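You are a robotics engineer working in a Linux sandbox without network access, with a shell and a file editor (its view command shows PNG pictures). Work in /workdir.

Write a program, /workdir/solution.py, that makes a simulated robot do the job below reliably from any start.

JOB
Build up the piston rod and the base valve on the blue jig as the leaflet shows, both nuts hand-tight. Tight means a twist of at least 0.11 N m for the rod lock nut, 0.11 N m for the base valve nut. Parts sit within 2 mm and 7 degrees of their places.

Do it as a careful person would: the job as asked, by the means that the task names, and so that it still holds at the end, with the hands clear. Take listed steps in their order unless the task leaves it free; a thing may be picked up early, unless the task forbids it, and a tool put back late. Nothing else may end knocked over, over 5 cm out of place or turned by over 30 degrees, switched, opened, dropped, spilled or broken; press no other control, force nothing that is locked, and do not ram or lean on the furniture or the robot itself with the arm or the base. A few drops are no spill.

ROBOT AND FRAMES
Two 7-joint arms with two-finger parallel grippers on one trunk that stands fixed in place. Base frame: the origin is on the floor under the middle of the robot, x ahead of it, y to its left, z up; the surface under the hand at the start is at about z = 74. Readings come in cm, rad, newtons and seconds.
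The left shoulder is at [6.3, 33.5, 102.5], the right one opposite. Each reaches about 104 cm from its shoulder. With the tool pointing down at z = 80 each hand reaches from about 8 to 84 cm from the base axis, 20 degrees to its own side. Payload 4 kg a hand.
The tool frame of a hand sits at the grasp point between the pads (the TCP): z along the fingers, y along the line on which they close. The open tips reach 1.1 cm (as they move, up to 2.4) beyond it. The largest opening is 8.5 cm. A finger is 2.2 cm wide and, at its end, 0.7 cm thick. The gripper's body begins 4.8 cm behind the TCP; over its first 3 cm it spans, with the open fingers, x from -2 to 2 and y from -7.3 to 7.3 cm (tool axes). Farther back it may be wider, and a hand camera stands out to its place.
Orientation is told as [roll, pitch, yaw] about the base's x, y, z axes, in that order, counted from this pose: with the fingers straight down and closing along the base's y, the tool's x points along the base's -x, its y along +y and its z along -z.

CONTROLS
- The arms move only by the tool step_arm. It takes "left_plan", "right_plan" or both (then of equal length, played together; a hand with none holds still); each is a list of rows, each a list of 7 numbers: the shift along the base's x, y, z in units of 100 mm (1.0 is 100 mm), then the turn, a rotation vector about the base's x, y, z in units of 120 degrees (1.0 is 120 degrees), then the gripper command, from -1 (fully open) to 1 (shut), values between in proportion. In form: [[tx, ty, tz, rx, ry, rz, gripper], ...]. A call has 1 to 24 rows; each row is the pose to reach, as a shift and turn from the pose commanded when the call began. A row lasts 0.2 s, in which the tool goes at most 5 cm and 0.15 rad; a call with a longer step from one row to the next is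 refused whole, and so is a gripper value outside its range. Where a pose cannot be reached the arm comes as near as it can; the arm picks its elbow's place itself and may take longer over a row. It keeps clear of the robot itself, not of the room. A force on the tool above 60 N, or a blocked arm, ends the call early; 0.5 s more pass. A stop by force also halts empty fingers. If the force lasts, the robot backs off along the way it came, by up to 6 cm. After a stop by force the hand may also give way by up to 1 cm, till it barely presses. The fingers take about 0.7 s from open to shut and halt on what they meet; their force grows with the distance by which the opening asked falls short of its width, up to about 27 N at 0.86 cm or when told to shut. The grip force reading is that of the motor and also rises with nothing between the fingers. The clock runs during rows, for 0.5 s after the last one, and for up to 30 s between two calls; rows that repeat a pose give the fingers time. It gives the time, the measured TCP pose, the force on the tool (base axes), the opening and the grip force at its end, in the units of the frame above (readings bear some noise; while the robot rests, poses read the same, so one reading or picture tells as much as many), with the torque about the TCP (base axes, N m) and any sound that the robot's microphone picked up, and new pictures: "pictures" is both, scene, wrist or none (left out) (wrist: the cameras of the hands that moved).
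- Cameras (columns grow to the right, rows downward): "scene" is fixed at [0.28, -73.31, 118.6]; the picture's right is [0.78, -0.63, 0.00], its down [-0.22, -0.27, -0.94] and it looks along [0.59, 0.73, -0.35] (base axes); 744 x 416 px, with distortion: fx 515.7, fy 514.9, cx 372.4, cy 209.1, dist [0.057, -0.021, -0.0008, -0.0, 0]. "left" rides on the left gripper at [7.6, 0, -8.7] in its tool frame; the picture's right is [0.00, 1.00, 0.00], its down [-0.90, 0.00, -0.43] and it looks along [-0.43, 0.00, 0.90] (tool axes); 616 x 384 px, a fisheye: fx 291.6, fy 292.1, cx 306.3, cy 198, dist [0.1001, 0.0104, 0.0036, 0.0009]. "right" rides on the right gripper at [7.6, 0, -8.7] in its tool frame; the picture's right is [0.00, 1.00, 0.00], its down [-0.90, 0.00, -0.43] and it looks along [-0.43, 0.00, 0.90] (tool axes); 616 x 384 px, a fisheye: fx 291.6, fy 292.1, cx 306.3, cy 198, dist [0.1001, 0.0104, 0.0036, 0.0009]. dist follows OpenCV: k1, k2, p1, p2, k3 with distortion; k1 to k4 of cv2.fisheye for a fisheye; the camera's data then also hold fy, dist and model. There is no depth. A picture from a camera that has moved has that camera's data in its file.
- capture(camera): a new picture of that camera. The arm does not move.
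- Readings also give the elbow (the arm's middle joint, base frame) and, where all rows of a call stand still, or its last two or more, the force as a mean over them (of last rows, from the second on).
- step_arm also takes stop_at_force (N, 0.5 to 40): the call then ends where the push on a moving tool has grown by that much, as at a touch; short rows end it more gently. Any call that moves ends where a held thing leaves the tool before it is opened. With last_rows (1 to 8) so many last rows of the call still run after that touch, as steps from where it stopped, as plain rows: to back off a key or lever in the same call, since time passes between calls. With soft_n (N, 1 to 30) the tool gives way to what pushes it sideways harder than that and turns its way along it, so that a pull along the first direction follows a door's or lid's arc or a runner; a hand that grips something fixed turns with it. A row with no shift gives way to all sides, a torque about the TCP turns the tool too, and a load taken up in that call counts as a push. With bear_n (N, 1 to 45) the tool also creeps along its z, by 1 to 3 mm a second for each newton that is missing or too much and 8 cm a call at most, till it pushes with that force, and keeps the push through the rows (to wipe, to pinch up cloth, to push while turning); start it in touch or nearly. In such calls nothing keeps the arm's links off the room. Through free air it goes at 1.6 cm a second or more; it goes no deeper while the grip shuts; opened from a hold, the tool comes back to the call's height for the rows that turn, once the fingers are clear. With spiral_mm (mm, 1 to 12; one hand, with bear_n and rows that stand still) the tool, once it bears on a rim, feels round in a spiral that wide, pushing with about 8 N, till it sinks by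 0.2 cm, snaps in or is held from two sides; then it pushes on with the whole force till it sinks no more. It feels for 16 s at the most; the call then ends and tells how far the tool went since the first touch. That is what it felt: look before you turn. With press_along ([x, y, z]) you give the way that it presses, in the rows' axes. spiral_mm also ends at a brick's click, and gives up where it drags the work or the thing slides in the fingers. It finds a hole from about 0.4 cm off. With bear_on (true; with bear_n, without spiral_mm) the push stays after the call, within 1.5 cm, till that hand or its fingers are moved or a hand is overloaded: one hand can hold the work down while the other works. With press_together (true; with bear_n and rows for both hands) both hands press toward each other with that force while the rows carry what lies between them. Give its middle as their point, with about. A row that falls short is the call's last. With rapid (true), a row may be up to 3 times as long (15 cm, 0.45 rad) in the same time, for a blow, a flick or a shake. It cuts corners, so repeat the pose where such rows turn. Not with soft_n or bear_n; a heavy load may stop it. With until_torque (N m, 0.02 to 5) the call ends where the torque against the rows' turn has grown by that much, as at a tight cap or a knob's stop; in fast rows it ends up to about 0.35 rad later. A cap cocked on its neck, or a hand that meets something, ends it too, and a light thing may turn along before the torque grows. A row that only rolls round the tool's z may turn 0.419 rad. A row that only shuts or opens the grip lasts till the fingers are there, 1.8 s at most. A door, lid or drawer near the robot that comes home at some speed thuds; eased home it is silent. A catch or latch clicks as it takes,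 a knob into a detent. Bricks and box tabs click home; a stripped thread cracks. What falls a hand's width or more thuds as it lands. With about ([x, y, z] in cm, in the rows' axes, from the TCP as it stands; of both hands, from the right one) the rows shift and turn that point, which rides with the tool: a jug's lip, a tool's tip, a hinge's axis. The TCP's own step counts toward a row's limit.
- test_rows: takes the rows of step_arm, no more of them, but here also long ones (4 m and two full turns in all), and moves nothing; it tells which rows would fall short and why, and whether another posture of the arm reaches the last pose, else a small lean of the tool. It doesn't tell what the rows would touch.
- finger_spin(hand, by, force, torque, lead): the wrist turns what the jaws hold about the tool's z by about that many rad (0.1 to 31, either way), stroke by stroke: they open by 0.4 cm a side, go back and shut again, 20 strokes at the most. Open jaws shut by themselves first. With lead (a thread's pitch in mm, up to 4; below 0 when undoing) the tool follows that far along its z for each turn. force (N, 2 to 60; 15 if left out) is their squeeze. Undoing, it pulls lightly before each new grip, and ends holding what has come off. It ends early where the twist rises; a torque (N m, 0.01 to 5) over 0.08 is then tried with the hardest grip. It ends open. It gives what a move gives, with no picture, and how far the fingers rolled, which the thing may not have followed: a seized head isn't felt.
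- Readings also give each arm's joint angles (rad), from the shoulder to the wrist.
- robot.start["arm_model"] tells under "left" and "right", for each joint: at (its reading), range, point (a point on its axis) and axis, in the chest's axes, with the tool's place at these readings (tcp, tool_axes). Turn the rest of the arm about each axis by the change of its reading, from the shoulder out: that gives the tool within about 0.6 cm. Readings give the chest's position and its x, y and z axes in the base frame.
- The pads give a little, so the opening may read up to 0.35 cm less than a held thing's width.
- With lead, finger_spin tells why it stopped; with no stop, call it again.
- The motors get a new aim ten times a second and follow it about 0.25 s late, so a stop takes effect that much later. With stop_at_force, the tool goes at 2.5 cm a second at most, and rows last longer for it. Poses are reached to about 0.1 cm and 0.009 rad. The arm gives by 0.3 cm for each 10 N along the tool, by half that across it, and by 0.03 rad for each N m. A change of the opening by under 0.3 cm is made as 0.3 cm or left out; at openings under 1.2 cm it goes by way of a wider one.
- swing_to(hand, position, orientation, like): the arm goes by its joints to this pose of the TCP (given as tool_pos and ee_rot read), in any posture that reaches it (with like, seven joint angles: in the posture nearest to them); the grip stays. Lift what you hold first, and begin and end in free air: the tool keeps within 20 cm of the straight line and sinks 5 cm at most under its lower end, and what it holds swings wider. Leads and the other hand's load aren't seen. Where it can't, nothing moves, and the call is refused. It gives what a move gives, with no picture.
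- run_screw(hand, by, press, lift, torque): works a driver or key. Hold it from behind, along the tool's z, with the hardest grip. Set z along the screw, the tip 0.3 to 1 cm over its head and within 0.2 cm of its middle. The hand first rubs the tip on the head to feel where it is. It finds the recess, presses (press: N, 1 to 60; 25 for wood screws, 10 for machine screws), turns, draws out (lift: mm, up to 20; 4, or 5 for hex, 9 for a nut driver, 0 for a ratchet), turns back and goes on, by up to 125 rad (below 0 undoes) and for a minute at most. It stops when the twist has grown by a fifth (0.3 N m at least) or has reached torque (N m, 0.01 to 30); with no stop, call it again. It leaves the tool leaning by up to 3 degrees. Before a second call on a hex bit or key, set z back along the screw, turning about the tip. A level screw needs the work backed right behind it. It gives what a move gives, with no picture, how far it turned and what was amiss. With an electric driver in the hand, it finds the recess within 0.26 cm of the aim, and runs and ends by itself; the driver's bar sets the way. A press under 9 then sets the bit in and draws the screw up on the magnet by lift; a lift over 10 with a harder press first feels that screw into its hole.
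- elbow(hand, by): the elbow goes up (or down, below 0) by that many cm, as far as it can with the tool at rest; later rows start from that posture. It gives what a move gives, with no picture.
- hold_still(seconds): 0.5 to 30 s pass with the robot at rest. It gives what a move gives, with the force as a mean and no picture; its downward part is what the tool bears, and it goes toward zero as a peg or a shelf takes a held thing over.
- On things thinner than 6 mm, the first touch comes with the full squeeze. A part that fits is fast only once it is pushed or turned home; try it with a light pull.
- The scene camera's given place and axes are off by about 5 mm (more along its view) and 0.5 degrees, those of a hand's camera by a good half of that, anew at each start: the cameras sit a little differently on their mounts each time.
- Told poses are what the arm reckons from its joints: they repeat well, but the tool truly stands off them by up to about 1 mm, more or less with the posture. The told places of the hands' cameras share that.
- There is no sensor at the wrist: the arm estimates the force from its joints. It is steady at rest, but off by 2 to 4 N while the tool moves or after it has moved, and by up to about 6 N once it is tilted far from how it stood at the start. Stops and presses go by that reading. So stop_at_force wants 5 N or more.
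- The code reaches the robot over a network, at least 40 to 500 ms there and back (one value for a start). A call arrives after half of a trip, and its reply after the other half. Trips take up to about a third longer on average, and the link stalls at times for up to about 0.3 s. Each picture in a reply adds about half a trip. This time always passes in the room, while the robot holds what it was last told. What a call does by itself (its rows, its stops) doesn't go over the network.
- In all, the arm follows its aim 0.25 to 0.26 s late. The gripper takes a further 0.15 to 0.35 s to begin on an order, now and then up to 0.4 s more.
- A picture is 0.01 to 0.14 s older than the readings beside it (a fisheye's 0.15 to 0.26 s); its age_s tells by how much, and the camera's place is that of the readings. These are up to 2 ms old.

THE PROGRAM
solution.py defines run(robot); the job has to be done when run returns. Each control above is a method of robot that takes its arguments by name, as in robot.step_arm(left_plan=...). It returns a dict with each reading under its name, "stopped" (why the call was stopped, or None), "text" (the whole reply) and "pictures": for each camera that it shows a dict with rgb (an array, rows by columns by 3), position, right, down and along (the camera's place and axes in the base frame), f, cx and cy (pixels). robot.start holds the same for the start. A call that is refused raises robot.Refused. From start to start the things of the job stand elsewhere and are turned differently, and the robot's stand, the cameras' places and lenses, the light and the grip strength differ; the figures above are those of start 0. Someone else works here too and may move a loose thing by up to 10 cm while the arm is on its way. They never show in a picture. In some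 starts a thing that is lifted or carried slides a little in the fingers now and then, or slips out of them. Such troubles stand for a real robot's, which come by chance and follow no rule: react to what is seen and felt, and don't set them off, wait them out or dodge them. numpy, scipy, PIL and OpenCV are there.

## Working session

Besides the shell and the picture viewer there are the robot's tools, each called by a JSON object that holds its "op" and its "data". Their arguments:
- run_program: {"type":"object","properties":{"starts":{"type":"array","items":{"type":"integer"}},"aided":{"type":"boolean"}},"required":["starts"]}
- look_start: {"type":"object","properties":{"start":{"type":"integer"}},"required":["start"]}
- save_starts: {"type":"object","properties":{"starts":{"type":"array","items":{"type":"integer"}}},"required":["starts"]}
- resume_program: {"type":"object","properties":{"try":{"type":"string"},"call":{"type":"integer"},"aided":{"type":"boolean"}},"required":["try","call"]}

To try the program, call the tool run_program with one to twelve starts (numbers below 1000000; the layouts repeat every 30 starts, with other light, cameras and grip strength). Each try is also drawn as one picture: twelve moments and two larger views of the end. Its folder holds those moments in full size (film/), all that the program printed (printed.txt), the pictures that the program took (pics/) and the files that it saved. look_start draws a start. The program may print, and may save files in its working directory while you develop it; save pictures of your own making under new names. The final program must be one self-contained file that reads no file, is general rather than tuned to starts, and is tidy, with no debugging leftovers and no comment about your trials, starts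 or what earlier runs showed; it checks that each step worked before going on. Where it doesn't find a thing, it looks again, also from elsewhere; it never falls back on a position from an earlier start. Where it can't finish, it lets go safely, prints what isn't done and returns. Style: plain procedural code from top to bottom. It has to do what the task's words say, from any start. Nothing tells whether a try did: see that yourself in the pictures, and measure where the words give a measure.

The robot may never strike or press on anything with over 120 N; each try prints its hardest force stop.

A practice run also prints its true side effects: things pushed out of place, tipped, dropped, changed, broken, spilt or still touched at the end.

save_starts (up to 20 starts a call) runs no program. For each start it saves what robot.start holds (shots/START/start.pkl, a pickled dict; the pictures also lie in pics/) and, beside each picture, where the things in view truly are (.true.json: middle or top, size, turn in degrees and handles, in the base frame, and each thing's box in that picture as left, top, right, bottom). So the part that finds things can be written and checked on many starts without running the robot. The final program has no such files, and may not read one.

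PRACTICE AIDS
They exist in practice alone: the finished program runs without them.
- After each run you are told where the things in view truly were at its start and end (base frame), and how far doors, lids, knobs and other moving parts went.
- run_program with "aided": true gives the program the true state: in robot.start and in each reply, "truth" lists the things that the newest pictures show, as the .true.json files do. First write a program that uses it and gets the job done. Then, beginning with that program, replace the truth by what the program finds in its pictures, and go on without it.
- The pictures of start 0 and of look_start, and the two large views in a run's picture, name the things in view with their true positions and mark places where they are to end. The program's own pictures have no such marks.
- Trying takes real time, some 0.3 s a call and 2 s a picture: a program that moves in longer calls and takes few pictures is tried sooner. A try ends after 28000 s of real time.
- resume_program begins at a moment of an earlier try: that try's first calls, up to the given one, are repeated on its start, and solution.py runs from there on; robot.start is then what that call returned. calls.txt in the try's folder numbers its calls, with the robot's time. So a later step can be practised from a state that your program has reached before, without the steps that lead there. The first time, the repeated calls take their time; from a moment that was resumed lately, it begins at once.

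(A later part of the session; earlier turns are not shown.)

```bash
cd /workdir; cat dev/p1_core.py
```

```text
"""Builds up the piston rod and the base valve on the blue jig.

Lengths are in cm, angles in degrees. A pose is (x, y, z, azimuth, tilt): the fingers lean
by the tilt from straight down toward the azimuth, with the hand camera on the upper side.
"""
from collections import namedtuple
from itertools import product
from types import SimpleNamespace

import cv2
import numpy as np
from scipy import ndimage, optimize
from scipy.spatial.transform import Rotation

TABLE = 74.0
TRAVEL = 106.0
CELL = 0.15
WIDE = 8.5
SIDE = {"left": 1, "right": -1}
CAMERA_PLACE = np.array([7.6, 0.0, -8.7])
CAMERA_AXES = np.array([[0, 1, 0], [-0.9026, 0, -0.4305], [-0.4305, 0, 0.9026]])
TOOL_AT_ZERO = np.diag([-1.0, 1.0, -1.0])

JIG_SIZE, BOARD_SIZE = (20.0, 9.0), (17.0, 11.0)
SCREW_TOP, CLAMP_TOP, SHOULDER, PEG_SEAT = TABLE + 1.42, TABLE + 4.2, TABLE + 15.6, TABLE + 1.9
PITCH = 0.125

# What the parts go onto: how far along the jig it stands, its top, and the radii of the edges on that top.
POSTS = {"rod": (4.5, TABLE + 20.5, (0.2, 0.5)),
         "nest": (-5.5, TABLE + 4.15, (1.4, 1.75)),
         "bolt": (-5.5, TABLE + 7.65, (0.2, 0.45))}

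# The pads take a part where it has this width, this far (lift) above its foot. From afar it is a spot:
# radius, tones of its rim, blueness of its core. From close by its top has the tones of face at the radius ring.
Part = namedtuple("Part", "size height width lift spot ring face")
PARTS = {
    "foam buffer": Part(3.4, 2.6, 3.4, 0.2, (2.08, 0.50, -0.38, 0.02, -0.40), 1.0, (0.51, -0.41, 0.20)),
    "striker cap": Part(4.4, 1.0, 4.4, 0.15, (2.55, 1.28, 0.10, -0.76, 0.05), 1.4, (1.36, 0.10, -0.84)),
    "rod seal": Part(3.6, 0.9, 3.6, 0.2, (1.88, 0.34, 0.12, -0.70, 0.05), 1.5, (0.35, 0.12, -0.93)),
    "guide bush": Part(4.2, 2.0, 2.8, 0.8, (2.22, 0.34, 0.13, 0.07, -0.02), 1.1, (0.34, 0.13, 0.0)),
    "rebound bumper": Part(2.5, 1.0, 2.5, 0.15, (1.66, 0.87, -0.32, -0.21, -0.13), 0.95, (1.02, -0.54, -0.25)),
    "top-out spring": Part(2.2, 2.6, 2.2, 0.3, (1.47, -0.02, 0.59, -0.65, 0.59), 0.92, (-0.01, 0.68, -0.45)),
    "spring collar": Part(2.8, 0.8, 2.8, 0.15, (1.61, 0.37, 0.07, 0.44, 0.04), 1.0, (0.36, 0.07, 0.43)),
    "stop plate": Part(2.3, 0.5, 2.3, -0.4, (1.25, 0.36, 0.12, -0.05, 0.10), 0.8, (0.35, 0.12, -0.18)),
    "small disc": Part(1.9, 0.2, 1.9, -0.4, (1.05, 0.49, -0.28, -0.20, -0.05), 0.7, (0.56, -0.55, -0.45)),
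    "large disc": Part(2.7, 0.2, 2.7, -0.4, (1.5, 0.0, 0.56, -0.25, 0.25), 0.9, (-0.07, 0.64, -0.43)),
    "banded piston": Part(3.2, 1.5, 3.2, 0.15, (1.88, 0.81, -0.26, -0.59, -0.30), 1.35, (0.88, -0.38, -0.61)),
    "spacer sleeve": Part(1.8, 1.0, 1.8, 0.15, (0.98, 0.24, 0.09, -0.88, 0.08), 0.65, (0.33, 0.12, -0.92)),
    "rod lock nut": Part(1.9, 1.2, 1.7, 0.2, (1.01, 0.29, 0.04, -0.21, 0.27), 0.52, (0.15, 0.46, -0.37)),
    "valve bolt": Part(1.9, 4.1, 0.8, 1.0, (1.05, 0.35, -0.15, -0.18, -0.14), 0.68, (0.40, -0.20, -0.25)),
    "valve body": Part(3.6, 1.1, 3.6, 0.15, (1.89, 0.37, 0.08, -0.21, 0.09), 1.5, (0.36, 0.08, -0.20)),
    "cone spring": Part(2.05, 1.2, 1.95, 0.1, (1.36, 0.56, 0.55, -0.48, 0.31), 0.8, (0.80, 0.80, -0.56)),
    "base valve nut": Part(1.9, 0.85, 1.7, 0.15, (0.98, 0.32, 0.08, -0.07, 0.08), 0.62, (0.34, 0.09, -0.08)),
}

# The leaflet's steps: the part, what it goes onto, and how high over the bench its foot comes to lie.
STEPS = [("foam buffer", "rod", 4.2), ("striker cap", "rod", 6.8), ("rod seal", "rod", 7.8),
         ("guide bush", "rod", 8.7), ("rebound bumper", "rod", 10.7), ("top-out spring", "rod", 11.7),
         ("spring collar", "rod", 14.25), ("stop plate", "rod", 15.65), ("small disc", "rod", 16.2),
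         ("large disc", "rod", 16.4), ("banded piston", "rod", 16.65), ("large disc", "rod", 18.2),
         ("small disc", "rod", 18.45), ("spacer sleeve", "rod", 18.7), ("rod lock nut", "rod", 19.7),
         ("valve bolt", "nest", 3.55), ("valve body", "bolt", 4.35), ("large disc", "bolt", 5.5),
         ("cone spring", "bolt", 5.7), ("base valve nut", "bolt", 6.9)]

now = SimpleNamespace()


# ---------------------------------------------------------------- moving

def heading(angle):
    return np.array([np.cos(np.radians(angle)), np.sin(np.radians(angle))])


def wrap(angle, period=360):
    return (angle + period / 2) % period - period / 2


def tool_axes(azimuth, tilt):
    turn = Rotation.from_euler("ZY", [azimuth, -tilt], degrees=True)
    return turn.as_matrix() @ np.diag([1.0, -1.0, -1.0])


def measured_axes(hand):
    return Rotation.from_euler("xyz", now.reply[hand + "_ee_rot"]).as_matrix() @ TOOL_AT_ZERO


def pose_of(hand):
    axes = measured_axes(hand)
    azimuth = np.degrees(np.arctan2(axes[0, 1], -axes[1, 1]))
    tilt = np.degrees(np.arctan2(axes[2, 0], -axes[2, 2]))
    return np.array([*now.reply[hand + "_tool_pos"], azimuth, tilt])


def opening(hand):
    return now.reply[hand + "_gripper_width"]


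def shifted(pose, dx=0.0, dy=0.0, dz=0.0):
    return np.array(pose, float) + [dx, dy, dz, 0, 0]


def at_height(pose, z):
    return shifted(pose, dz=z - pose[2])


def note(hand, reply, wanted=None):
    """Keeps a reply, and the pose from which the hand's next rows count: its readings scatter round that pose."""
    now.reply = reply
    place, axes = np.array(reply[hand + "_tool_pos"]), measured_axes(hand)
    if wanted is not None and np.abs(wanted[:3] - place).max() < 0.12:
        turn = Rotation.from_matrix(tool_axes(*wanted[3:]) @ axes.T).as_rotvec()
        place, axes = place + 0.7 * (wanted[:3] - place), Rotation.from_rotvec(0.7 * turn).as_matrix() @ axes
    now.aim[hand] = place, axes


def rows_for(hand, poses):
    place, axes = now.aim[hand]
    rows = []
    for pose in poses:
        turn = Rotation.from_matrix(tool_axes(*pose[3:]) @ axes.T).as_rotvec() / np.radians(120)
        rows.append([float(v) for v in (*(pose[:3] - place) / 10, *turn, now.grip[hand])])
    return rows


def set_width(hand, width):
    now.grip[hand] = float(np.clip(1 - width / 4.27, -1, 1))


def jaws(hand, width, **options):
    set_width(hand, width)
    now.reply = now.robot.step_arm(**{hand + "_plan": [[0, 0, 0, 0, 0, 0, now.grip[hand]]] * 3}, **options)


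def move(hand, *targets, step=4.5, turn=7.5, width=None, hold=0, **options):
    """Goes through the poses in straight lines; tells whether the last one was reached."""
    if width is not None:
        set_width(hand, width)
    path, pose = [], pose_of(hand)
    for target in targets:
        way = np.array(target, float) - pose
        way[3] = wrap(way[3])
        count = int(max(1, np.ceil(np.linalg.norm(way[:3]) / step), np.ceil(np.hypot(*way[3:]) / turn)))
        path += [pose + way * (k + 1) / count for k in range(count)]
        pose = path[-1]
    path += [pose] * hold
    while path:
        part, path = path[:24], path[24:]
        note(hand, now.robot.step_arm(**{hand + "_plan": rows_for(hand, part)}, **options), part[-1])
        miss = pose_of(hand) - part[-1]
        if now.reply["stopped"] or np.abs(miss[:3]).max() > 0.5 or np.abs(wrap(miss[3:])).max() > 2.5:
            return False
    return True


def lower(hand, pose, step, force):
    """Goes straight down to the pose; tells whether it got there without a touch."""
    heights = np.linspace(pose_of(hand)[2], pose[2], int(abs(pose_of(hand)[2] - pose[2]) / step) + 2)[1:]
    for first in range(0, len(heights), 24):
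        rows = rows_for(hand, [at_height(pose, z) for z in heights[first:first + 24]])
        reply = now.robot.step_arm(**{hand + "_plan": rows}, stop_at_force=force)
        note(hand, reply, at_height(pose, reply[hand + "_tool_pos"][2] if reply["stopped"] else heights[first:first + 24][-1]))
        if reply["stopped"]:
            return False
    return True


def settle(hand, pose, within=0.04):
    for _ in range(4):
        if np.abs(pose_of(hand)[:3] - pose[:3]).max() < within:
            return
        move(hand, pose)


def arm_posture(hand, pose):
    """Joint angles with the elbow straight up, the wrist's distance from the shoulder, and the elbow."""
    side, axes, upper, fore = SIDE[hand], tool_axes(*pose[3:]), 42.1, 31.4
    shoulder = np.array([6.0, 33.0 * side, 102.5])
    wrist = np.array(pose[:3]) - 31.0 * axes[:, 2] - shoulder
    span, plane = np.linalg.norm(wrist), np.arctan2(wrist[1], wrist[0])
    bend = np.arccos(np.clip((span ** 2 - upper ** 2 - fore ** 2) / (2 * upper * fore), -1, 1))
    lean = np.arccos(wrist[2] / span) - np.arctan2(fore * np.sin(bend), upper + fore * np.cos(bend))
    rest = Rotation.from_euler("ZY", [plane, lean + bend]).as_matrix().T @ axes @ np.diag([-1.0, -1.0, 1.0])
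    roll, pitch, spin = np.arctan2(rest[1, 2], rest[0, 2]), np.arccos(np.clip(rest[2, 2], -1, 1)), np.arctan2(rest[2, 1], -rest[2, 0])
    if abs(roll) > np.pi / 2:
        roll, pitch, spin = wrap(roll + np.pi, 2 * np.pi), -pitch, wrap(spin + np.pi, 2 * np.pi)
    elbow = shoulder + upper * np.array([np.sin(lean) * np.cos(plane), np.sin(lean) * np.sin(plane), np.cos(lean)])
    return np.array([-side * plane, lean, 0, bend, side * roll, pitch, side * spin]), span, elbow


def swing(hand, pose):
    """Goes by the joints to a pose in free air, ending with the elbow up."""
    orientation = Rotation.from_matrix(tool_axes(*pose[3:]) @ TOOL_AT_ZERO).as_euler("xyz")
    try:
        note(hand, now.robot.swing_to(hand=hand, position=[float(v) for v in pose[:3]], orientation=orientation.tolist(),
                                      like=arm_posture(hand, pose)[0].tolist()), pose)
    except now.robot.Refused:
        return False
    return np.abs(pose_of(hand)[:3] - pose[:3]).max() < 1


def roll(hand, angle):
    """Turns the hand about its fingers' axis, counterclockwise as seen from above."""
    axis, count = -measured_axes(hand)[:, 2], int(abs(angle) / 20) + 1
    rows = [[0, 0, 0, *(float(v) for v in axis * angle / 120 * (k + 1) / count), now.grip[hand]] for k in range(count)]
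    note(hand, now.robot.step_arm(**{hand + "_plan": rows}))


def entry_over(hand, pose):
    """A pose at travel height over this one, drawn toward the shoulder as far as the reach needs."""
    entry = at_height(pose, max(TRAVEL, pose[2]))
    inward = np.array([6, 33 * SIDE[hand]]) + 31 * tool_axes(*pose[3:])[:2, 2] - pose[:2]
    for _ in range(25):
        if arm_posture(hand, entry)[1] < 71:
            break
        entry = shifted(entry, *inward / np.linalg.norm(inward))
    return entry


def rise(hand):
    pose = pose_of(hand)
    if pose[2] < TRAVEL - 1:
        move(hand, at_height(pose, min(pose[2] + 4, TRAVEL)), entry_over(hand, pose))


def rest_pose(hand):
    return np.array([30, 52 * SIDE[hand], 110, 0, 10.0])


def park(hand):
    if np.linalg.norm(pose_of(hand)[:3] - rest_pose(hand)[:3]) > 3:
        rise(hand)
        if not swing(hand, rest_pose(hand)):
            move(hand, rest_pose(hand))


def travel(hand, pose):
    """Clears the other hand away and goes to a pose at travel height."""
    park("left" if hand == "right" else "right")
    rise(hand)
    if swing(hand, pose) or swing(hand, pose):
        return True
    park(hand)
    return swing(hand, pose) or move(hand, pose)


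# ---------------------------------------------------------------- cameras

def mounted(view, mount):
    """The view with its camera placed by the tool's pose and a correction of the mount."""
    axes = CAMERA_AXES @ Rotation.from_rotvec(mount[3:]).as_matrix().T @ view["tool"].T
    return dict(view, axes=axes, place=view["tcp"] + view["tool"] @ (CAMERA_PLACE + mount[:3]))


def tones(rgb):
    """Redness, blueness and lightness of each pixel as logarithms, counted from the green bench's."""
    logs = np.log(cv2.GaussianBlur(rgb.astype(np.float32), (0, 0), 0.6) + 12)
    tone = np.dstack([logs[..., 0] - logs[..., 1], logs[..., 2] - logs[..., 1], logs[..., 1]])
    bench = (tone[..., 0] < -0.2) & (np.abs(tone[..., 1]) < 0.3) & (tone[..., 2] > 4)
    return tone - (np.median(tone[bench], axis=0) if bench.sum() > 500 else np.float32([-0.4, -0.1, 4.9]))


def look(hand):
    now.reply = now.robot.step_arm(**{hand + "_plan": [[0, 0, 0, 0, 0, 0, now.grip[hand]]]}, pictures="wrist")
    view = dict(now.reply["pictures"][hand], hand=hand, tool=measured_axes(hand), opening=opening(hand),
                tcp=np.array(now.reply[hand + "_tool_pos"]))
    view["tone"] = tones(view["rgb"])
    return mounted(view, now.mount[hand])


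def project(view, points):
    local = (np.asarray(points, float) - view["place"]) @ view["axes"].T
    off = np.hypot(local[..., 0], local[..., 1]) + 1e-9
    angle = np.arctan2(off, local[..., 2])
    scale = angle * np.polyval([*view["dist"][3::-1], 1], angle ** 2) / off
    return local[..., :2] * scale[..., None] * [view["f"], view["fy"]] + [view["cx"], view["cy"]]


def camera_over(x, y, z, azimuth, tilt):
    """The pose that puts the hand's camera at this place."""
    return np.array([*(np.array([x, y, z]) - tool_axes(azimuth, tilt) @ CAMERA_PLACE), azimuth, tilt])
```

```bash
cd /workdir; cat dev/p4_job.py
```

```text
# ---------------------------------------------------------------- taking stock

def survey():
    """Pictures of the whole bench from above, each time from somewhat other places."""
    shift, views = (0, -4, 3)[now.surveys % 3], []
    now.surveys += 1
    for hand, side in SIDE.items():
        poses = [camera_over(x + shift, side * (y + shift), 117, 0, tilt) for x, y, tilt in
                 ((34, 38, 15), (55, 38, 18), (76, 38, 32), (76, 12, 32), (55, 12, 18), (34, 12, 15))]
        travel(hand, poses[0])
        for pose in poses:
            move(hand, pose, width=WIDE)
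            views.append(look(hand))
    return views


def bench_map(views):
    grid = level_grid((62, 0), (42, 70), CELL, TABLE + 0.6)
    return (*fused([mounted(view, now.mount[view["hand"]]) for view in views], grid), grid)


def calibrate(hand):
    """Finds the mount of this hand's camera, and the jig's exact place, from several views of the jig."""
    ahead = np.degrees(np.arctan2(now.jig[0][1] - 33 * SIDE[hand], now.jig[0][0] - 6))
    views = []
    for extra in (0, 4):
        poses = [camera_over(*now.jig[0] - (back + extra) * heading(ahead + turn), z, ahead + turn, tilt + 2 * extra)
                 for back, z, turn, tilt in ((2, 119, 0, 25), (6, 111, -70, 28), (2, 111, 0, 12), (6, 111, 70, 28), (6, 111, 0, 45))]
        travel(hand, entry_over(hand, poses[0]))
        for pose in poses:
            if np.isfinite(strain(hand, pose)):
                move(hand, pose, width=WIDE)
                views.append(look(hand))
        fit = fit_mount(views)
        if fit is not None:
            now.mount[hand], now.jig = fit
            now.jig_for[hand] = now.jig
            return True
    return False


def new_thing(name, xy, foot):
    return SimpleNamespace(name=name, xy=xy, foot=foot, corner=None, barred=[])


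def take_stock(views):
    """Finds the leaflet and the disc board, and tells apart the parts that are still to be fitted."""
    tone, seen, grid = bench_map(views)
    bench = bare_bench(tone, seen)
    now.leaflet = now.leaflet or find_leaflet(bench, grid)
    now.board = find_plate(bare_board(tone, seen), grid, BOARD_SIZE) or now.board
    if now.board is None or now.leaflet is None:
        return False
    spots = [(xy, TABLE, looks) for xy, looks in small_things(tone, seen, bench, grid)]
    views = [mounted(view, now.mount[view["hand"]]) for view in views]
    for peg in (on_plate(now.board, along, across) for along in (-5.6, 0, 5.6) for across in (-2.8, 2.8)):
        around = level_grid(peg, (1, 1), 0.1, PEG_SEAT + 0.2)
        rim = fused(views, around)[0][np.abs(np.linalg.norm(around[..., :2] - peg, axis=-1) - 0.7) < 0.15]
        spots.append((peg, PEG_SEAT, np.r_[np.nan, np.median(rim, axis=0), np.nan]))
    names = [step[0] for step in now.todo]
    costs = np.zeros((len(spots), len(names)))
    for (i, (xy, foot, looks)), (j, name) in product(enumerate(spots), enumerate(names)):
        costs[i, j] = np.nansum(((looks - PARTS[name].spot) / [0.13, 0.07, 0.07, 0.17, 0.1]) ** 2)
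        costs[i, j] += 99 * (foot > TABLE and PARTS[name].lift > 0) + 6 * (foot == TABLE and PARTS[name].lift < 0)
        costs[i, j] += 10 * sum(name == other and np.linalg.norm(xy - place) < 1 for other, place in now.not_there)
    pairs = zip(*optimize.linear_sum_assignment(np.minimum(costs, 30)))
    now.things = [new_thing(names[j], *spots[i][:2]) for i, j in pairs if costs[i, j] < 30]
    return True


def get_bearings():
    for _ in range(3):
        views = survey()
        tone, _, grid = bench_map(views)
        now.jig = find_jig(tone, grid)
        if now.jig is not None and calibrate("right") and calibrate("left") and take_stock(views):
            return True
    return False


def sight(hand, step, azimuth, tilt):
    """Where the top of the step's post is for this hand, as seen from straight above in its working posture."""
    _, top, radii = POSTS[step[1]]
    key = hand, step[1], tilt < 5
    if key not in now.sighted:
        xy = on_plate(now.jig_for[hand], POSTS[step[1]][0], 0)
        pose = above(xy, shifted(way_to_post(hand, step, xy, azimuth, tilt)[2], dz=1.5))
        if travel(hand, entry_over(hand, pose)) and move(hand, pose, width=5):
            xy = round_centre(look(hand), [*xy, top], *radii, 0.12)[:2]
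        now.sighted[key] = xy
    return now.sighted[key]


# ---------------------------------------------------------------- taking a part

def holds(hand, name):
    return -0.75 < opening(hand) - PARTS[name].width < 0.4


def strangers_near(view, thing):
    grid = level_grid(thing.xy, (12, 12), CELL, TABLE + 0.6)
    tone, seen = sample(view, grid)
    places = [xy for xy, _ in small_things(tone, seen, bare_bench(tone, seen), grid) if np.linalg.norm(xy - thing.xy) < 7]
    return any(min(np.linalg.norm(xy - known.xy) for known in now.things) > 1.5 for xy in places)


def grasp(plan):
    """Goes down from the viewing pose, shuts the fingers on the thing and lifts it."""
    hand, part = plan.hand, PARTS[plan.thing.name]
    (entry, viewing), (hover, grip) = plan.way[:2], way_to_bench(hand, plan.thing, plan.take, plan.tilt)[2:]
    near = shifted(grip, dz=0.4)
    if move(hand, hover, width=part.width + 0.9, hold=3) and move(hand, near, step=0.4, stop_at_force=9):
        settle(hand, near)
        move(hand, grip, step=0.15)
        settle(hand, grip)
        move(hand, grip, width=max(part.width - 1, 0), hold=2)
        if not holds(hand, plan.thing.name):
            move(hand, grip, width=part.width + 0.9, hold=2)
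        move(hand, shifted(grip, dz=2), step=0.5)
    move(hand, hover, viewing, entry)
    return holds(hand, plan.thing.name)


def take(name, tilts, step=None):
    """Finds a part of this name, makes sure of it from close by and lifts it; gives the plan for it, or None."""
    stale, checked, last_survey = False, False, now.surveys + 3
    for _ in range(10):
        if stale or all(thing.name != name for thing in now.things):
            if now.surveys == last_survey:
                return None
            take_stock(survey())
        things = [thing for thing in now.things if thing.name == name]
        plan, stale = choose(things, tilts, step), False
        if plan is None and things:
            return None
        if plan is None:
            continue
        thing, hand, now.hand = plan.thing, plan.hand, plan.hand
        plan.post = step and sight(hand, step, plan.put, plan.tilt)
        entry, viewing = plan.way[:2]
        if not (travel(hand, entry) and move(hand, viewing, width=PARTS[name].width + 3, hold=1)):
            thing.barred.append((hand, round(plan.take), plan.tilt))
            continue
        view = look(hand)
        xy = part_centre(view, name, thing.xy, thing.foot, 0.84)
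        shift, thing.xy = np.linalg.norm(xy - thing.xy), xy
        if face_share(view, name, xy, thing.foot) < 0.7:
            now.not_there.append((name, xy))
            stale = True
        elif not checked and strangers_near(view, thing):
            stale = checked = True
        elif name.endswith(("nut", "bolt")) and thing.corner is None:
            thing.corner = corner_heading(view, [*xy, thing.foot + 0.7], 0.92)
        elif shift < 0.6:
            if grasp(plan):
                now.things = [other for other in now.things if other is not thing]
                return plan
            thing.corner = None
        move(hand, entry)
    return None


def set_down(hand, name):
    """Lays the held part on a free place of the bench that both hands reach well."""
    tilt, blocks, part = pose_of(hand)[4], blocks_for(hand), PARTS[name]
    options = []
    for x, y, azimuth in product(range(36, 52, 5), range(-15, 16, 5), (0, -30 * SIDE[hand], -60 * SIDE[hand])):
        thing = new_thing(name, np.array([x, y], float), TABLE)
        room = min([9] + [np.linalg.norm(other.xy - thing.xy) for other in now.things])
        way = way_to_bench(hand, thing, azimuth, tilt)
        options.append((min(way_cost(hand, way, [part.width + 1] * 3, blocks), 99) - 30 * room + 0.1 * abs(y), way, thing))
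    _, (entry, _, hover, grip), thing = min(options, key=lambda option: option[0])
    if travel(hand, entry) and move(hand, hover):
        move(hand, shifted(grip, dz=1), step=0.4, stop_at_force=9)
        move(hand, grip, step=0.1, stop_at_force=6)
        move(hand, pose_of(hand), width=part.width + 1, hold=3)
        move(hand, hover, entry, step=2)
        now.things.append(thing)


# ---------------------------------------------------------------- fitting a part

def offset_in_hand(hand, name):
    """How far the held part's middle lies from its place between the pads."""
    part, view = PARTS[name], look(hand)
    place = view["tcp"] + view["tool"] @ grip_point(part.width, pose_of(hand)[4])
    return part_centre(view, name, place[:2], place[2] - part.lift, 0.6) - place[:2]


def ease_down(hand, before, after, twist):
    """Lowers the held part slowly past a ledge; where it catches, circles a little under a light push."""
    for radius in (0.06, 0.12, 0.2, 0.3):
        settle(hand, before)
        move(hand, after, step=0.08, stop_at_force=6)
        if pose_of(hand)[2] > after[2] + 0.2:
            z = pose_of(hand)[2] - 0.05
            move(hand, *([*after[:2] + radius * heading(a), z, after[3] + twist * radius * np.sin(np.radians(a / 2)), after[4]]
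                         for a in range(0, 721, 45)), at_height(after, z + 0.05))
            move(hand, after, step=0.08, stop_at_force=5)
        if pose_of(hand)[2] < after[2] + 0.2:
            return True
    return False


def thread_on(hand, step, over, goal):
    """Slides the held part down its post, with care at the tip and at the rod's shoulder."""
    foot_to_tool = over[2] - POSTS[step[1]][1] - 0.8 + min(PARTS[step[0]].lift, 0)
    for ledge in [POSTS[step[1]][1]] + [SHOULDER] * (step[1] == "rod" and TABLE + step[2] < SHOULDER):
        before = at_height(goal, ledge + foot_to_tool + 0.35)
        if not move(hand, before, step=0.45, stop_at_force=10):
            move(hand, before, step=0.2, stop_at_force=10)
        if not ease_down(hand, before, at_height(goal, max(before[2] - 1.05, goal[2])), 50 * (step[1] == "nest")):
            return False
    for _ in range(3):
        if move(hand, goal, step=0.4, stop_at_force=10):
            break
    return pose_of(hand)[2] < goal[2] + 0.5


def screw_on(hand, step, over):
    """Sets the held nut on the thread and runs it down stroke by stroke, till it is tight twice in a row."""
    travel_to_seat = POSTS[step[1]][1] - TABLE - step[2]
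    settle(hand, shifted(over, dz=-0.4))
    move(hand, shifted(over, dz=-1.3), step=0.05, stop_at_force=5)
    start, turned, tight = at_height(over, pose_of(hand)[2]), 0.0, 0
    if not now.reply["stopped"] or abs(over[2] - start[2] - 0.9) > 0.45:
        return False
    while tight < 2 and turned * PITCH / 360 < travel_to_seat + 0.4:
        before = pose_of(hand)[3]
        now.reply = now.robot.finger_spin(hand=hand, by=2.094, lead=10 * PITCH, torque=0.2)
        now.grip[hand] = 1 - 2.8 / 4.27
        tight = tight + 1 if "twist" in (now.reply["stopped"] or "") else 0
        turned += max(wrap(before - pose_of(hand)[3]), 20)
        roll(hand, 60 * round(wrap(over[3] - pose_of(hand)[3]) / 60))
        settle(hand, np.r_[start[:2], start[2] - turned * PITCH / 360, pose_of(hand)[3], start[4]])
    return tight == 2 and turned * PITCH / 360 > travel_to_seat - 0.3


def fit(step):
    """One attempt at a step of the leaflet; tells whether the part is in its place."""
    name, post, seat = step
    nut = name.endswith("nut")
    plan = take(name, tilts_for(step), step)
    if plan is None:
        plan = take(name, (38, 30, 46, 22, 54, 14, 7, 3, 0)) if any(thing.name == name for thing in now.things) else None
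        if plan is not None:
            set_down(plan.hand, name)
        return False
    hand = plan.hand
    entry, short, over, goal = way_to_post(hand, step, plan.post, plan.put, plan.tilt)
    arrived = travel(hand, entry) and move(hand, short, step=3, hold=1)
    if not holds(hand, name):
        now.things = []
        return False
    offset = offset_in_hand(hand, name)
    if not arrived or np.linalg.norm(offset) > 0.55:
        set_down(hand, name)
        return False
    if nut:
        across = heading(plan.put + 90)
        offset = across * (offset @ across)
    over, goal = shifted(over, *-offset), shifted(goal, *-offset)
    move(hand, over, step=1.5, hold=1)
    done = screw_on(hand, step, over) if nut else thread_on(hand, step, over, goal)
    if not done and holds(hand, name):
        move(hand, over, step=0.5)
        move(hand, short, entry)
        set_down(hand, name)
        return False
    move(hand, pose_of(hand), width=PARTS[name].width + 1.2, hold=3)
    clear = shifted(over, dz=0.5) if nut else shifted(pose_of(hand), dz=0.3)
    move(hand, clear, shifted(clear, *-6 * heading(plan.put), 0.5), step=1.5)
    view = look(hand)
    move(hand, short, entry)
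    return done and is_seated(view, step, plan.post)


def is_seated(view, step, xy):
    return face_share(view, step[0], xy, TABLE + step[2]) >= 0


def run(robot):
    now.robot, now.reply, now.hand = robot, robot.start, None
    now.grip, now.mount = {hand: -1.0 for hand in SIDE}, {hand: np.zeros(6) for hand in SIDE}
    now.todo, now.things, now.not_there, now.sighted, now.jig_for = list(STEPS), [], [], {}, {}
    now.done, now.surveys, now.leaflet, now.board = [], 0, None, None
    if get_bearings():
        while now.todo and any(fit(now.todo[0]) for _ in range(5)):
            now.done.append(now.todo.pop(0))
    for hand in SIDE:
        park(hand)
    print("Not fitted: " + ", ".join(step[0] for step in now.todo) if now.todo else "All parts are fitted and both nuts are tight.")
```

```bash
cd /workdir; cat dev/p2_see.py
```

```text
# ---------------------------------------------------------------- finding things

def sample(view, points):
    """The tones at these points, and where the picture shows them free of the fingers."""
    pixels = project(view, points).astype(np.float32)
    column, row = pixels[..., 0], pixels[..., 1]
    aside = np.abs(column - view["cx"])
    clear = (row > 3) & (aside < 300) & ((row < 215) | ((row < 330) & (aside < 11 * view["opening"] - 10)))
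    return cv2.remap(view["tone"], column, row, cv2.INTER_LINEAR), clear


def level_grid(centre, half, step, z):
    xs, ys = (c + np.arange(-round(h / step), round(h / step) + 1) * step for c, h in zip(centre, half))
    return np.stack(np.meshgrid(xs, ys, [z], indexing="ij"), -1)[:, :, 0]


def fused(views, grid):
    """Tones on the grid as the median of the three steepest views, and where any view shows it."""
    layers, slants = [], []
    for view in views:
        tone, clear = sample(view, grid)
        ray = grid - view["place"]
        layers.append(tone)
        slants.append(np.where(clear, np.hypot(ray[..., 0], ray[..., 1]) / -ray[..., 2], 9))
    order = np.argsort(slants, axis=0)[:3]
    layers = np.take_along_axis(np.array(layers), order[..., None], 0)
    slants = np.take_along_axis(np.array(slants), order, 0)
    return np.median(np.where(slants[..., None] < 1.1, layers, layers[0]), axis=0), slants[0] < 1.1


def large_patches(mask):
    labels, _ = ndimage.label(mask)
    return (labels > 0) & (np.bincount(labels.ravel())[labels] * CELL ** 2 > 25)


def bare_bench(tone, seen):
    colour = np.hypot(tone[..., 0], tone[..., 1])
    green = ((colour < 0.1) & seen).astype(np.float32)
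    light = cv2.GaussianBlur(tone[..., 2] * green, (0, 0), 14) / (cv2.GaussianBlur(green, (0, 0), 14) + 1e-3)
    odd = np.hypot(colour, 0.3 * (tone[..., 2] - light))
    return large_patches((cv2.GaussianBlur(odd, (0, 0), 1) < 0.15) & seen)


def bare_board(tone, seen):
    return large_patches((np.hypot(tone[..., 0] - 0.35, tone[..., 1] - 0.09) < 0.15) & (tone[..., 2] > 0.15) & seen)


def on_plate(plate, along, across):
    middle, angle = plate
    return middle + along * heading(angle) + across * heading(angle + 90)


def beyond(points, plate, size):
    """How far the points lie outside the edge of a plate, given as its middle and heading."""
    offset = points[..., :2] - plate[0]
    return np.maximum(np.abs(offset @ heading(plate[1])) - size[0] / 2, np.abs(offset @ heading(plate[1] + 90)) - size[1] / 2)


def find_plate(mask, grid, size):
    """Middle and heading of the rectangle of this size that the mask fills best, or None."""
    around, coarse = level_grid((0, 0), (12.6, 12.6), 2 * CELL, 0), mask[::2, ::2].astype(np.float32)
    best, plate = 0.55, None
    for angle in range(0, 180, 2):
        edge = beyond(around, ((0, 0), angle), size)
        inner, outer = (edge < 0) & (edge > -1.5), (edge > 0) & (edge < 1.5)
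        fill = cv2.filter2D(coarse, -1, inner / inner.sum() - outer / outer.sum())
        if fill.max() > best:
            best, plate = fill.max(), (grid[::2, ::2, :2].reshape(-1, 2)[fill.argmax()], angle)
    return plate


def find_jig(tone, grid):
    """The blue plate, heading from the nest toward the rod's clamp, or None."""
    blue = (tone[..., 1] > 0.5) & (tone[..., 0] < 0.2)
    jig = find_plate(blue, grid, JIG_SIZE)
    if jig is None:
        return None
    ends = [beyond(grid, (on_plate(jig, along, 0), jig[1]), (4.5, 4.5)) < 0 for along in (4.5, -4.5)]
    return jig[0], jig[1] + (0 if tone[..., 2][ends[0]].mean() > tone[..., 2][ends[1]].mean() else 180)


def find_leaflet(bench, grid):
    """The x of the leaflet's foot and the y of its two ends, or None."""
    rows, columns = np.flatnonzero(bench.sum(axis=1) > 60), np.flatnonzero(bench.sum(axis=0) > 60)
    inner = np.s_[rows[0] + 15:rows[-1] - 15, columns[0] + 15:columns[-1] - 15]
    labels, count = ndimage.label(ndimage.binary_opening(~bench[inner], np.ones((3, 3)), iterations=18))
    best = None
    for label in np.unique(labels[-20:]):
        points = grid[inner][labels == label]
        if label and (best is None or len(points) > len(best)):
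            best = points
    if best is None:
        return None
    foot = best[best[:, 0] < best[:, 0].min() + 2.5]
    return best[:, 0].min(), foot[:, 1].min(), foot[:, 1].max()



def small_things(tone, seen, bench, grid):
    """Spots that have the size of a part: each one's place, and its looks (radius, rim tones, core blueness)."""
    ground = bench | (beyond(grid, now.jig, JIG_SIZE) < 0.3) | (beyond(grid, now.board, BOARD_SIZE) < 0.3)
    depth = cv2.GaussianBlur(ndimage.distance_transform_edt(~ground) * CELL, (0, 0), 1)
    peaks = (depth == ndimage.maximum_filter(depth, 19)) & (depth > 0.5) & (depth < 2.7)
    spots = []
    for i, j in np.argwhere(peaks):
        near = np.s_[max(i - 25, 0):i + 26, max(j - 25, 0):j + 26]
        places, radius = grid[near][..., :2], depth[i, j] + 0.1
        away = np.linalg.norm(places - grid[i, j, :2], axis=-1)
        if not seen[near][away < radius + 0.3].all() or ground[near][np.abs(away - radius - 0.7) < 0.15].mean() < 0.6:
            continue
        body = ~ground[near] & (away < radius + 0.4)
        xy, radius = places[body].mean(axis=0), np.sqrt(body.sum() / np.pi) * CELL
        away = np.linalg.norm(places - xy, axis=-1)
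        rim = np.median(tone[near][(away > 0.45 * radius) & (away < 0.8 * radius)], axis=0)
        if all(np.linalg.norm(xy - other) > 1.4 for other, _ in spots):
            spots.append((xy, np.r_[radius, rim, tone[near][away < 0.4, 1].mean()]))
    return spots


def rings(view, centres, radii):
    """Tones on level circles round each centre, as centre x radius x direction x tone."""
    angles = np.arange(0, 360, 7.5)
    offsets = np.r_[heading(angles), [0 * angles]].T * np.asarray(radii)[:, None, None]
    pixels = project(view, np.reshape(centres, (-1, 1, 3)) + offsets.reshape(-1, 3)).astype(np.float32)
    tone = cv2.remap(view["tone"], pixels[..., 0], pixels[..., 1], cv2.INTER_LINEAR)
    return tone.reshape(-1, len(radii), len(angles), 3)


def round_centre(view, guess, inner, outer, reach):
    """The point near the guess, at its height, round which edges between these radii run most evenly."""
    centre, radii = np.array(guess, float), np.arange(inner - 0.06, outer + 0.12, 0.06)
    for half, step in ((reach, 0.12), (0.12, 0.04), (0.04, 0.01)):
        centres = level_grid(centre[:2], (half, half), step, centre[2]).reshape(-1, 3)
        tone = rings(view, centres, radii) * [1, 1, 0.6]
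        edges = tone[:, 2:] - tone[:, :-2]
        edges /= np.sqrt(1 + (edges ** 2).sum(axis=-1, keepdims=True) / 0.3 ** 2)
        centre = centres[(edges.mean(axis=2) ** 2).sum(axis=(1, 2)).argmax()]
    return centre


def screw_pixel(view, guess):
    """Where the picture shows the jig's screw that is near this point, or None."""
    centre = np.array(guess)
    for _ in range(5):
        grid = level_grid(centre[:2], (0.92, 0.92), 0.04, centre[2])
        tone, clear = sample(view, grid)
        away, blue = np.linalg.norm(grid - centre, axis=-1), tone[..., 1] - tone[..., 0]
        plate, head = np.percentile(blue[away < 0.8], 75), np.percentile(blue[away < 0.6], 10)
        weight = np.clip(2 * (plate - blue) / (plate - head + 1e-3) - 0.5, 0, 1) * (away < 0.68)
        if not clear.all() or plate - head < 0.35 or not weight.any():
            return None
        centre = np.tensordot(weight, grid) / weight.sum()
    alone = np.percentile(blue[np.abs(away - 0.7) < 0.05], 5) > 0.6 * plate + 0.4 * head
    return project(view, centre) if alone and 0.35 < weight.sum() * 0.04 ** 2 < 1.0 else None


def screws_of(jig):
    return np.array([[*on_plate(jig, along, across), SCREW_TOP] for along in (-8.8, 8.8) for across in (-3.3, 3.3)])


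def fit_mount(views):
    """The camera's mount and the jig's place that best explain where the views show its screws, or None."""
    def misses(values):
        screws = screws_of((values[6:8], values[8]))
        pixels = [project(mounted(view, values[:6]), screws[k]) - pixel for view, k, pixel in sightings]
        return np.r_[np.ravel(pixels), values[:3], values[3:6] * 50]

    values = np.r_[np.zeros(6), now.jig[0], now.jig[1]]
    for _ in range(3):
        sightings = [(view, k, screw_pixel(mounted(view, values[:6]), screw))
                     for view in views for k, screw in enumerate(screws_of((values[6:8], values[8])))]
        sightings = [sighting for sighting in sightings if sighting[2] is not None]
        if len(sightings) < 4:
            return None
        fit = optimize.least_squares(misses, values, x_scale="jac", loss="soft_l1", f_scale=0.5)
        values = fit.x
    good = len(sightings) >= 10 and np.median(np.abs(fit.fun)) < 0.5
    return (values[:6], (values[6:8], values[8])) if good else None


def corner_heading(view, centre, radius):
    """Where a corner of the hexagon round this centre points."""
    tone = rings(view, centre, [radius - 0.06, radius, radius + 0.06, radius + 0.4])[0] * [1, 1, 0.4]
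    inside = np.linalg.norm(tone[:3] - np.median(tone[3], axis=0), axis=-1).mean(axis=0)
    return np.degrees(np.angle(inside @ np.exp(6j * np.radians(np.arange(0, 360, 7.5))))) / 6


def part_centre(view, name, xy, foot, reach):
    part = PARTS[name]
    radii = POSTS["bolt"][2] if name == "valve bolt" else (0.35, part.size / 2 + 0.15)
    return round_centre(view, [*xy, foot + part.height], *radii, reach)[:2]


def face_share(view, name, xy, foot):
    """How much of the way round this place the picture shows the top of this part."""
    part = PARTS[name]
    tone = rings(view, [*xy, foot + (0.7 if name == "valve bolt" else part.height)], [part.ring])[0, 0]
    return (np.linalg.norm((tone - part.face) * [1, 1, 0.4], axis=-1) < 0.25).mean()
```

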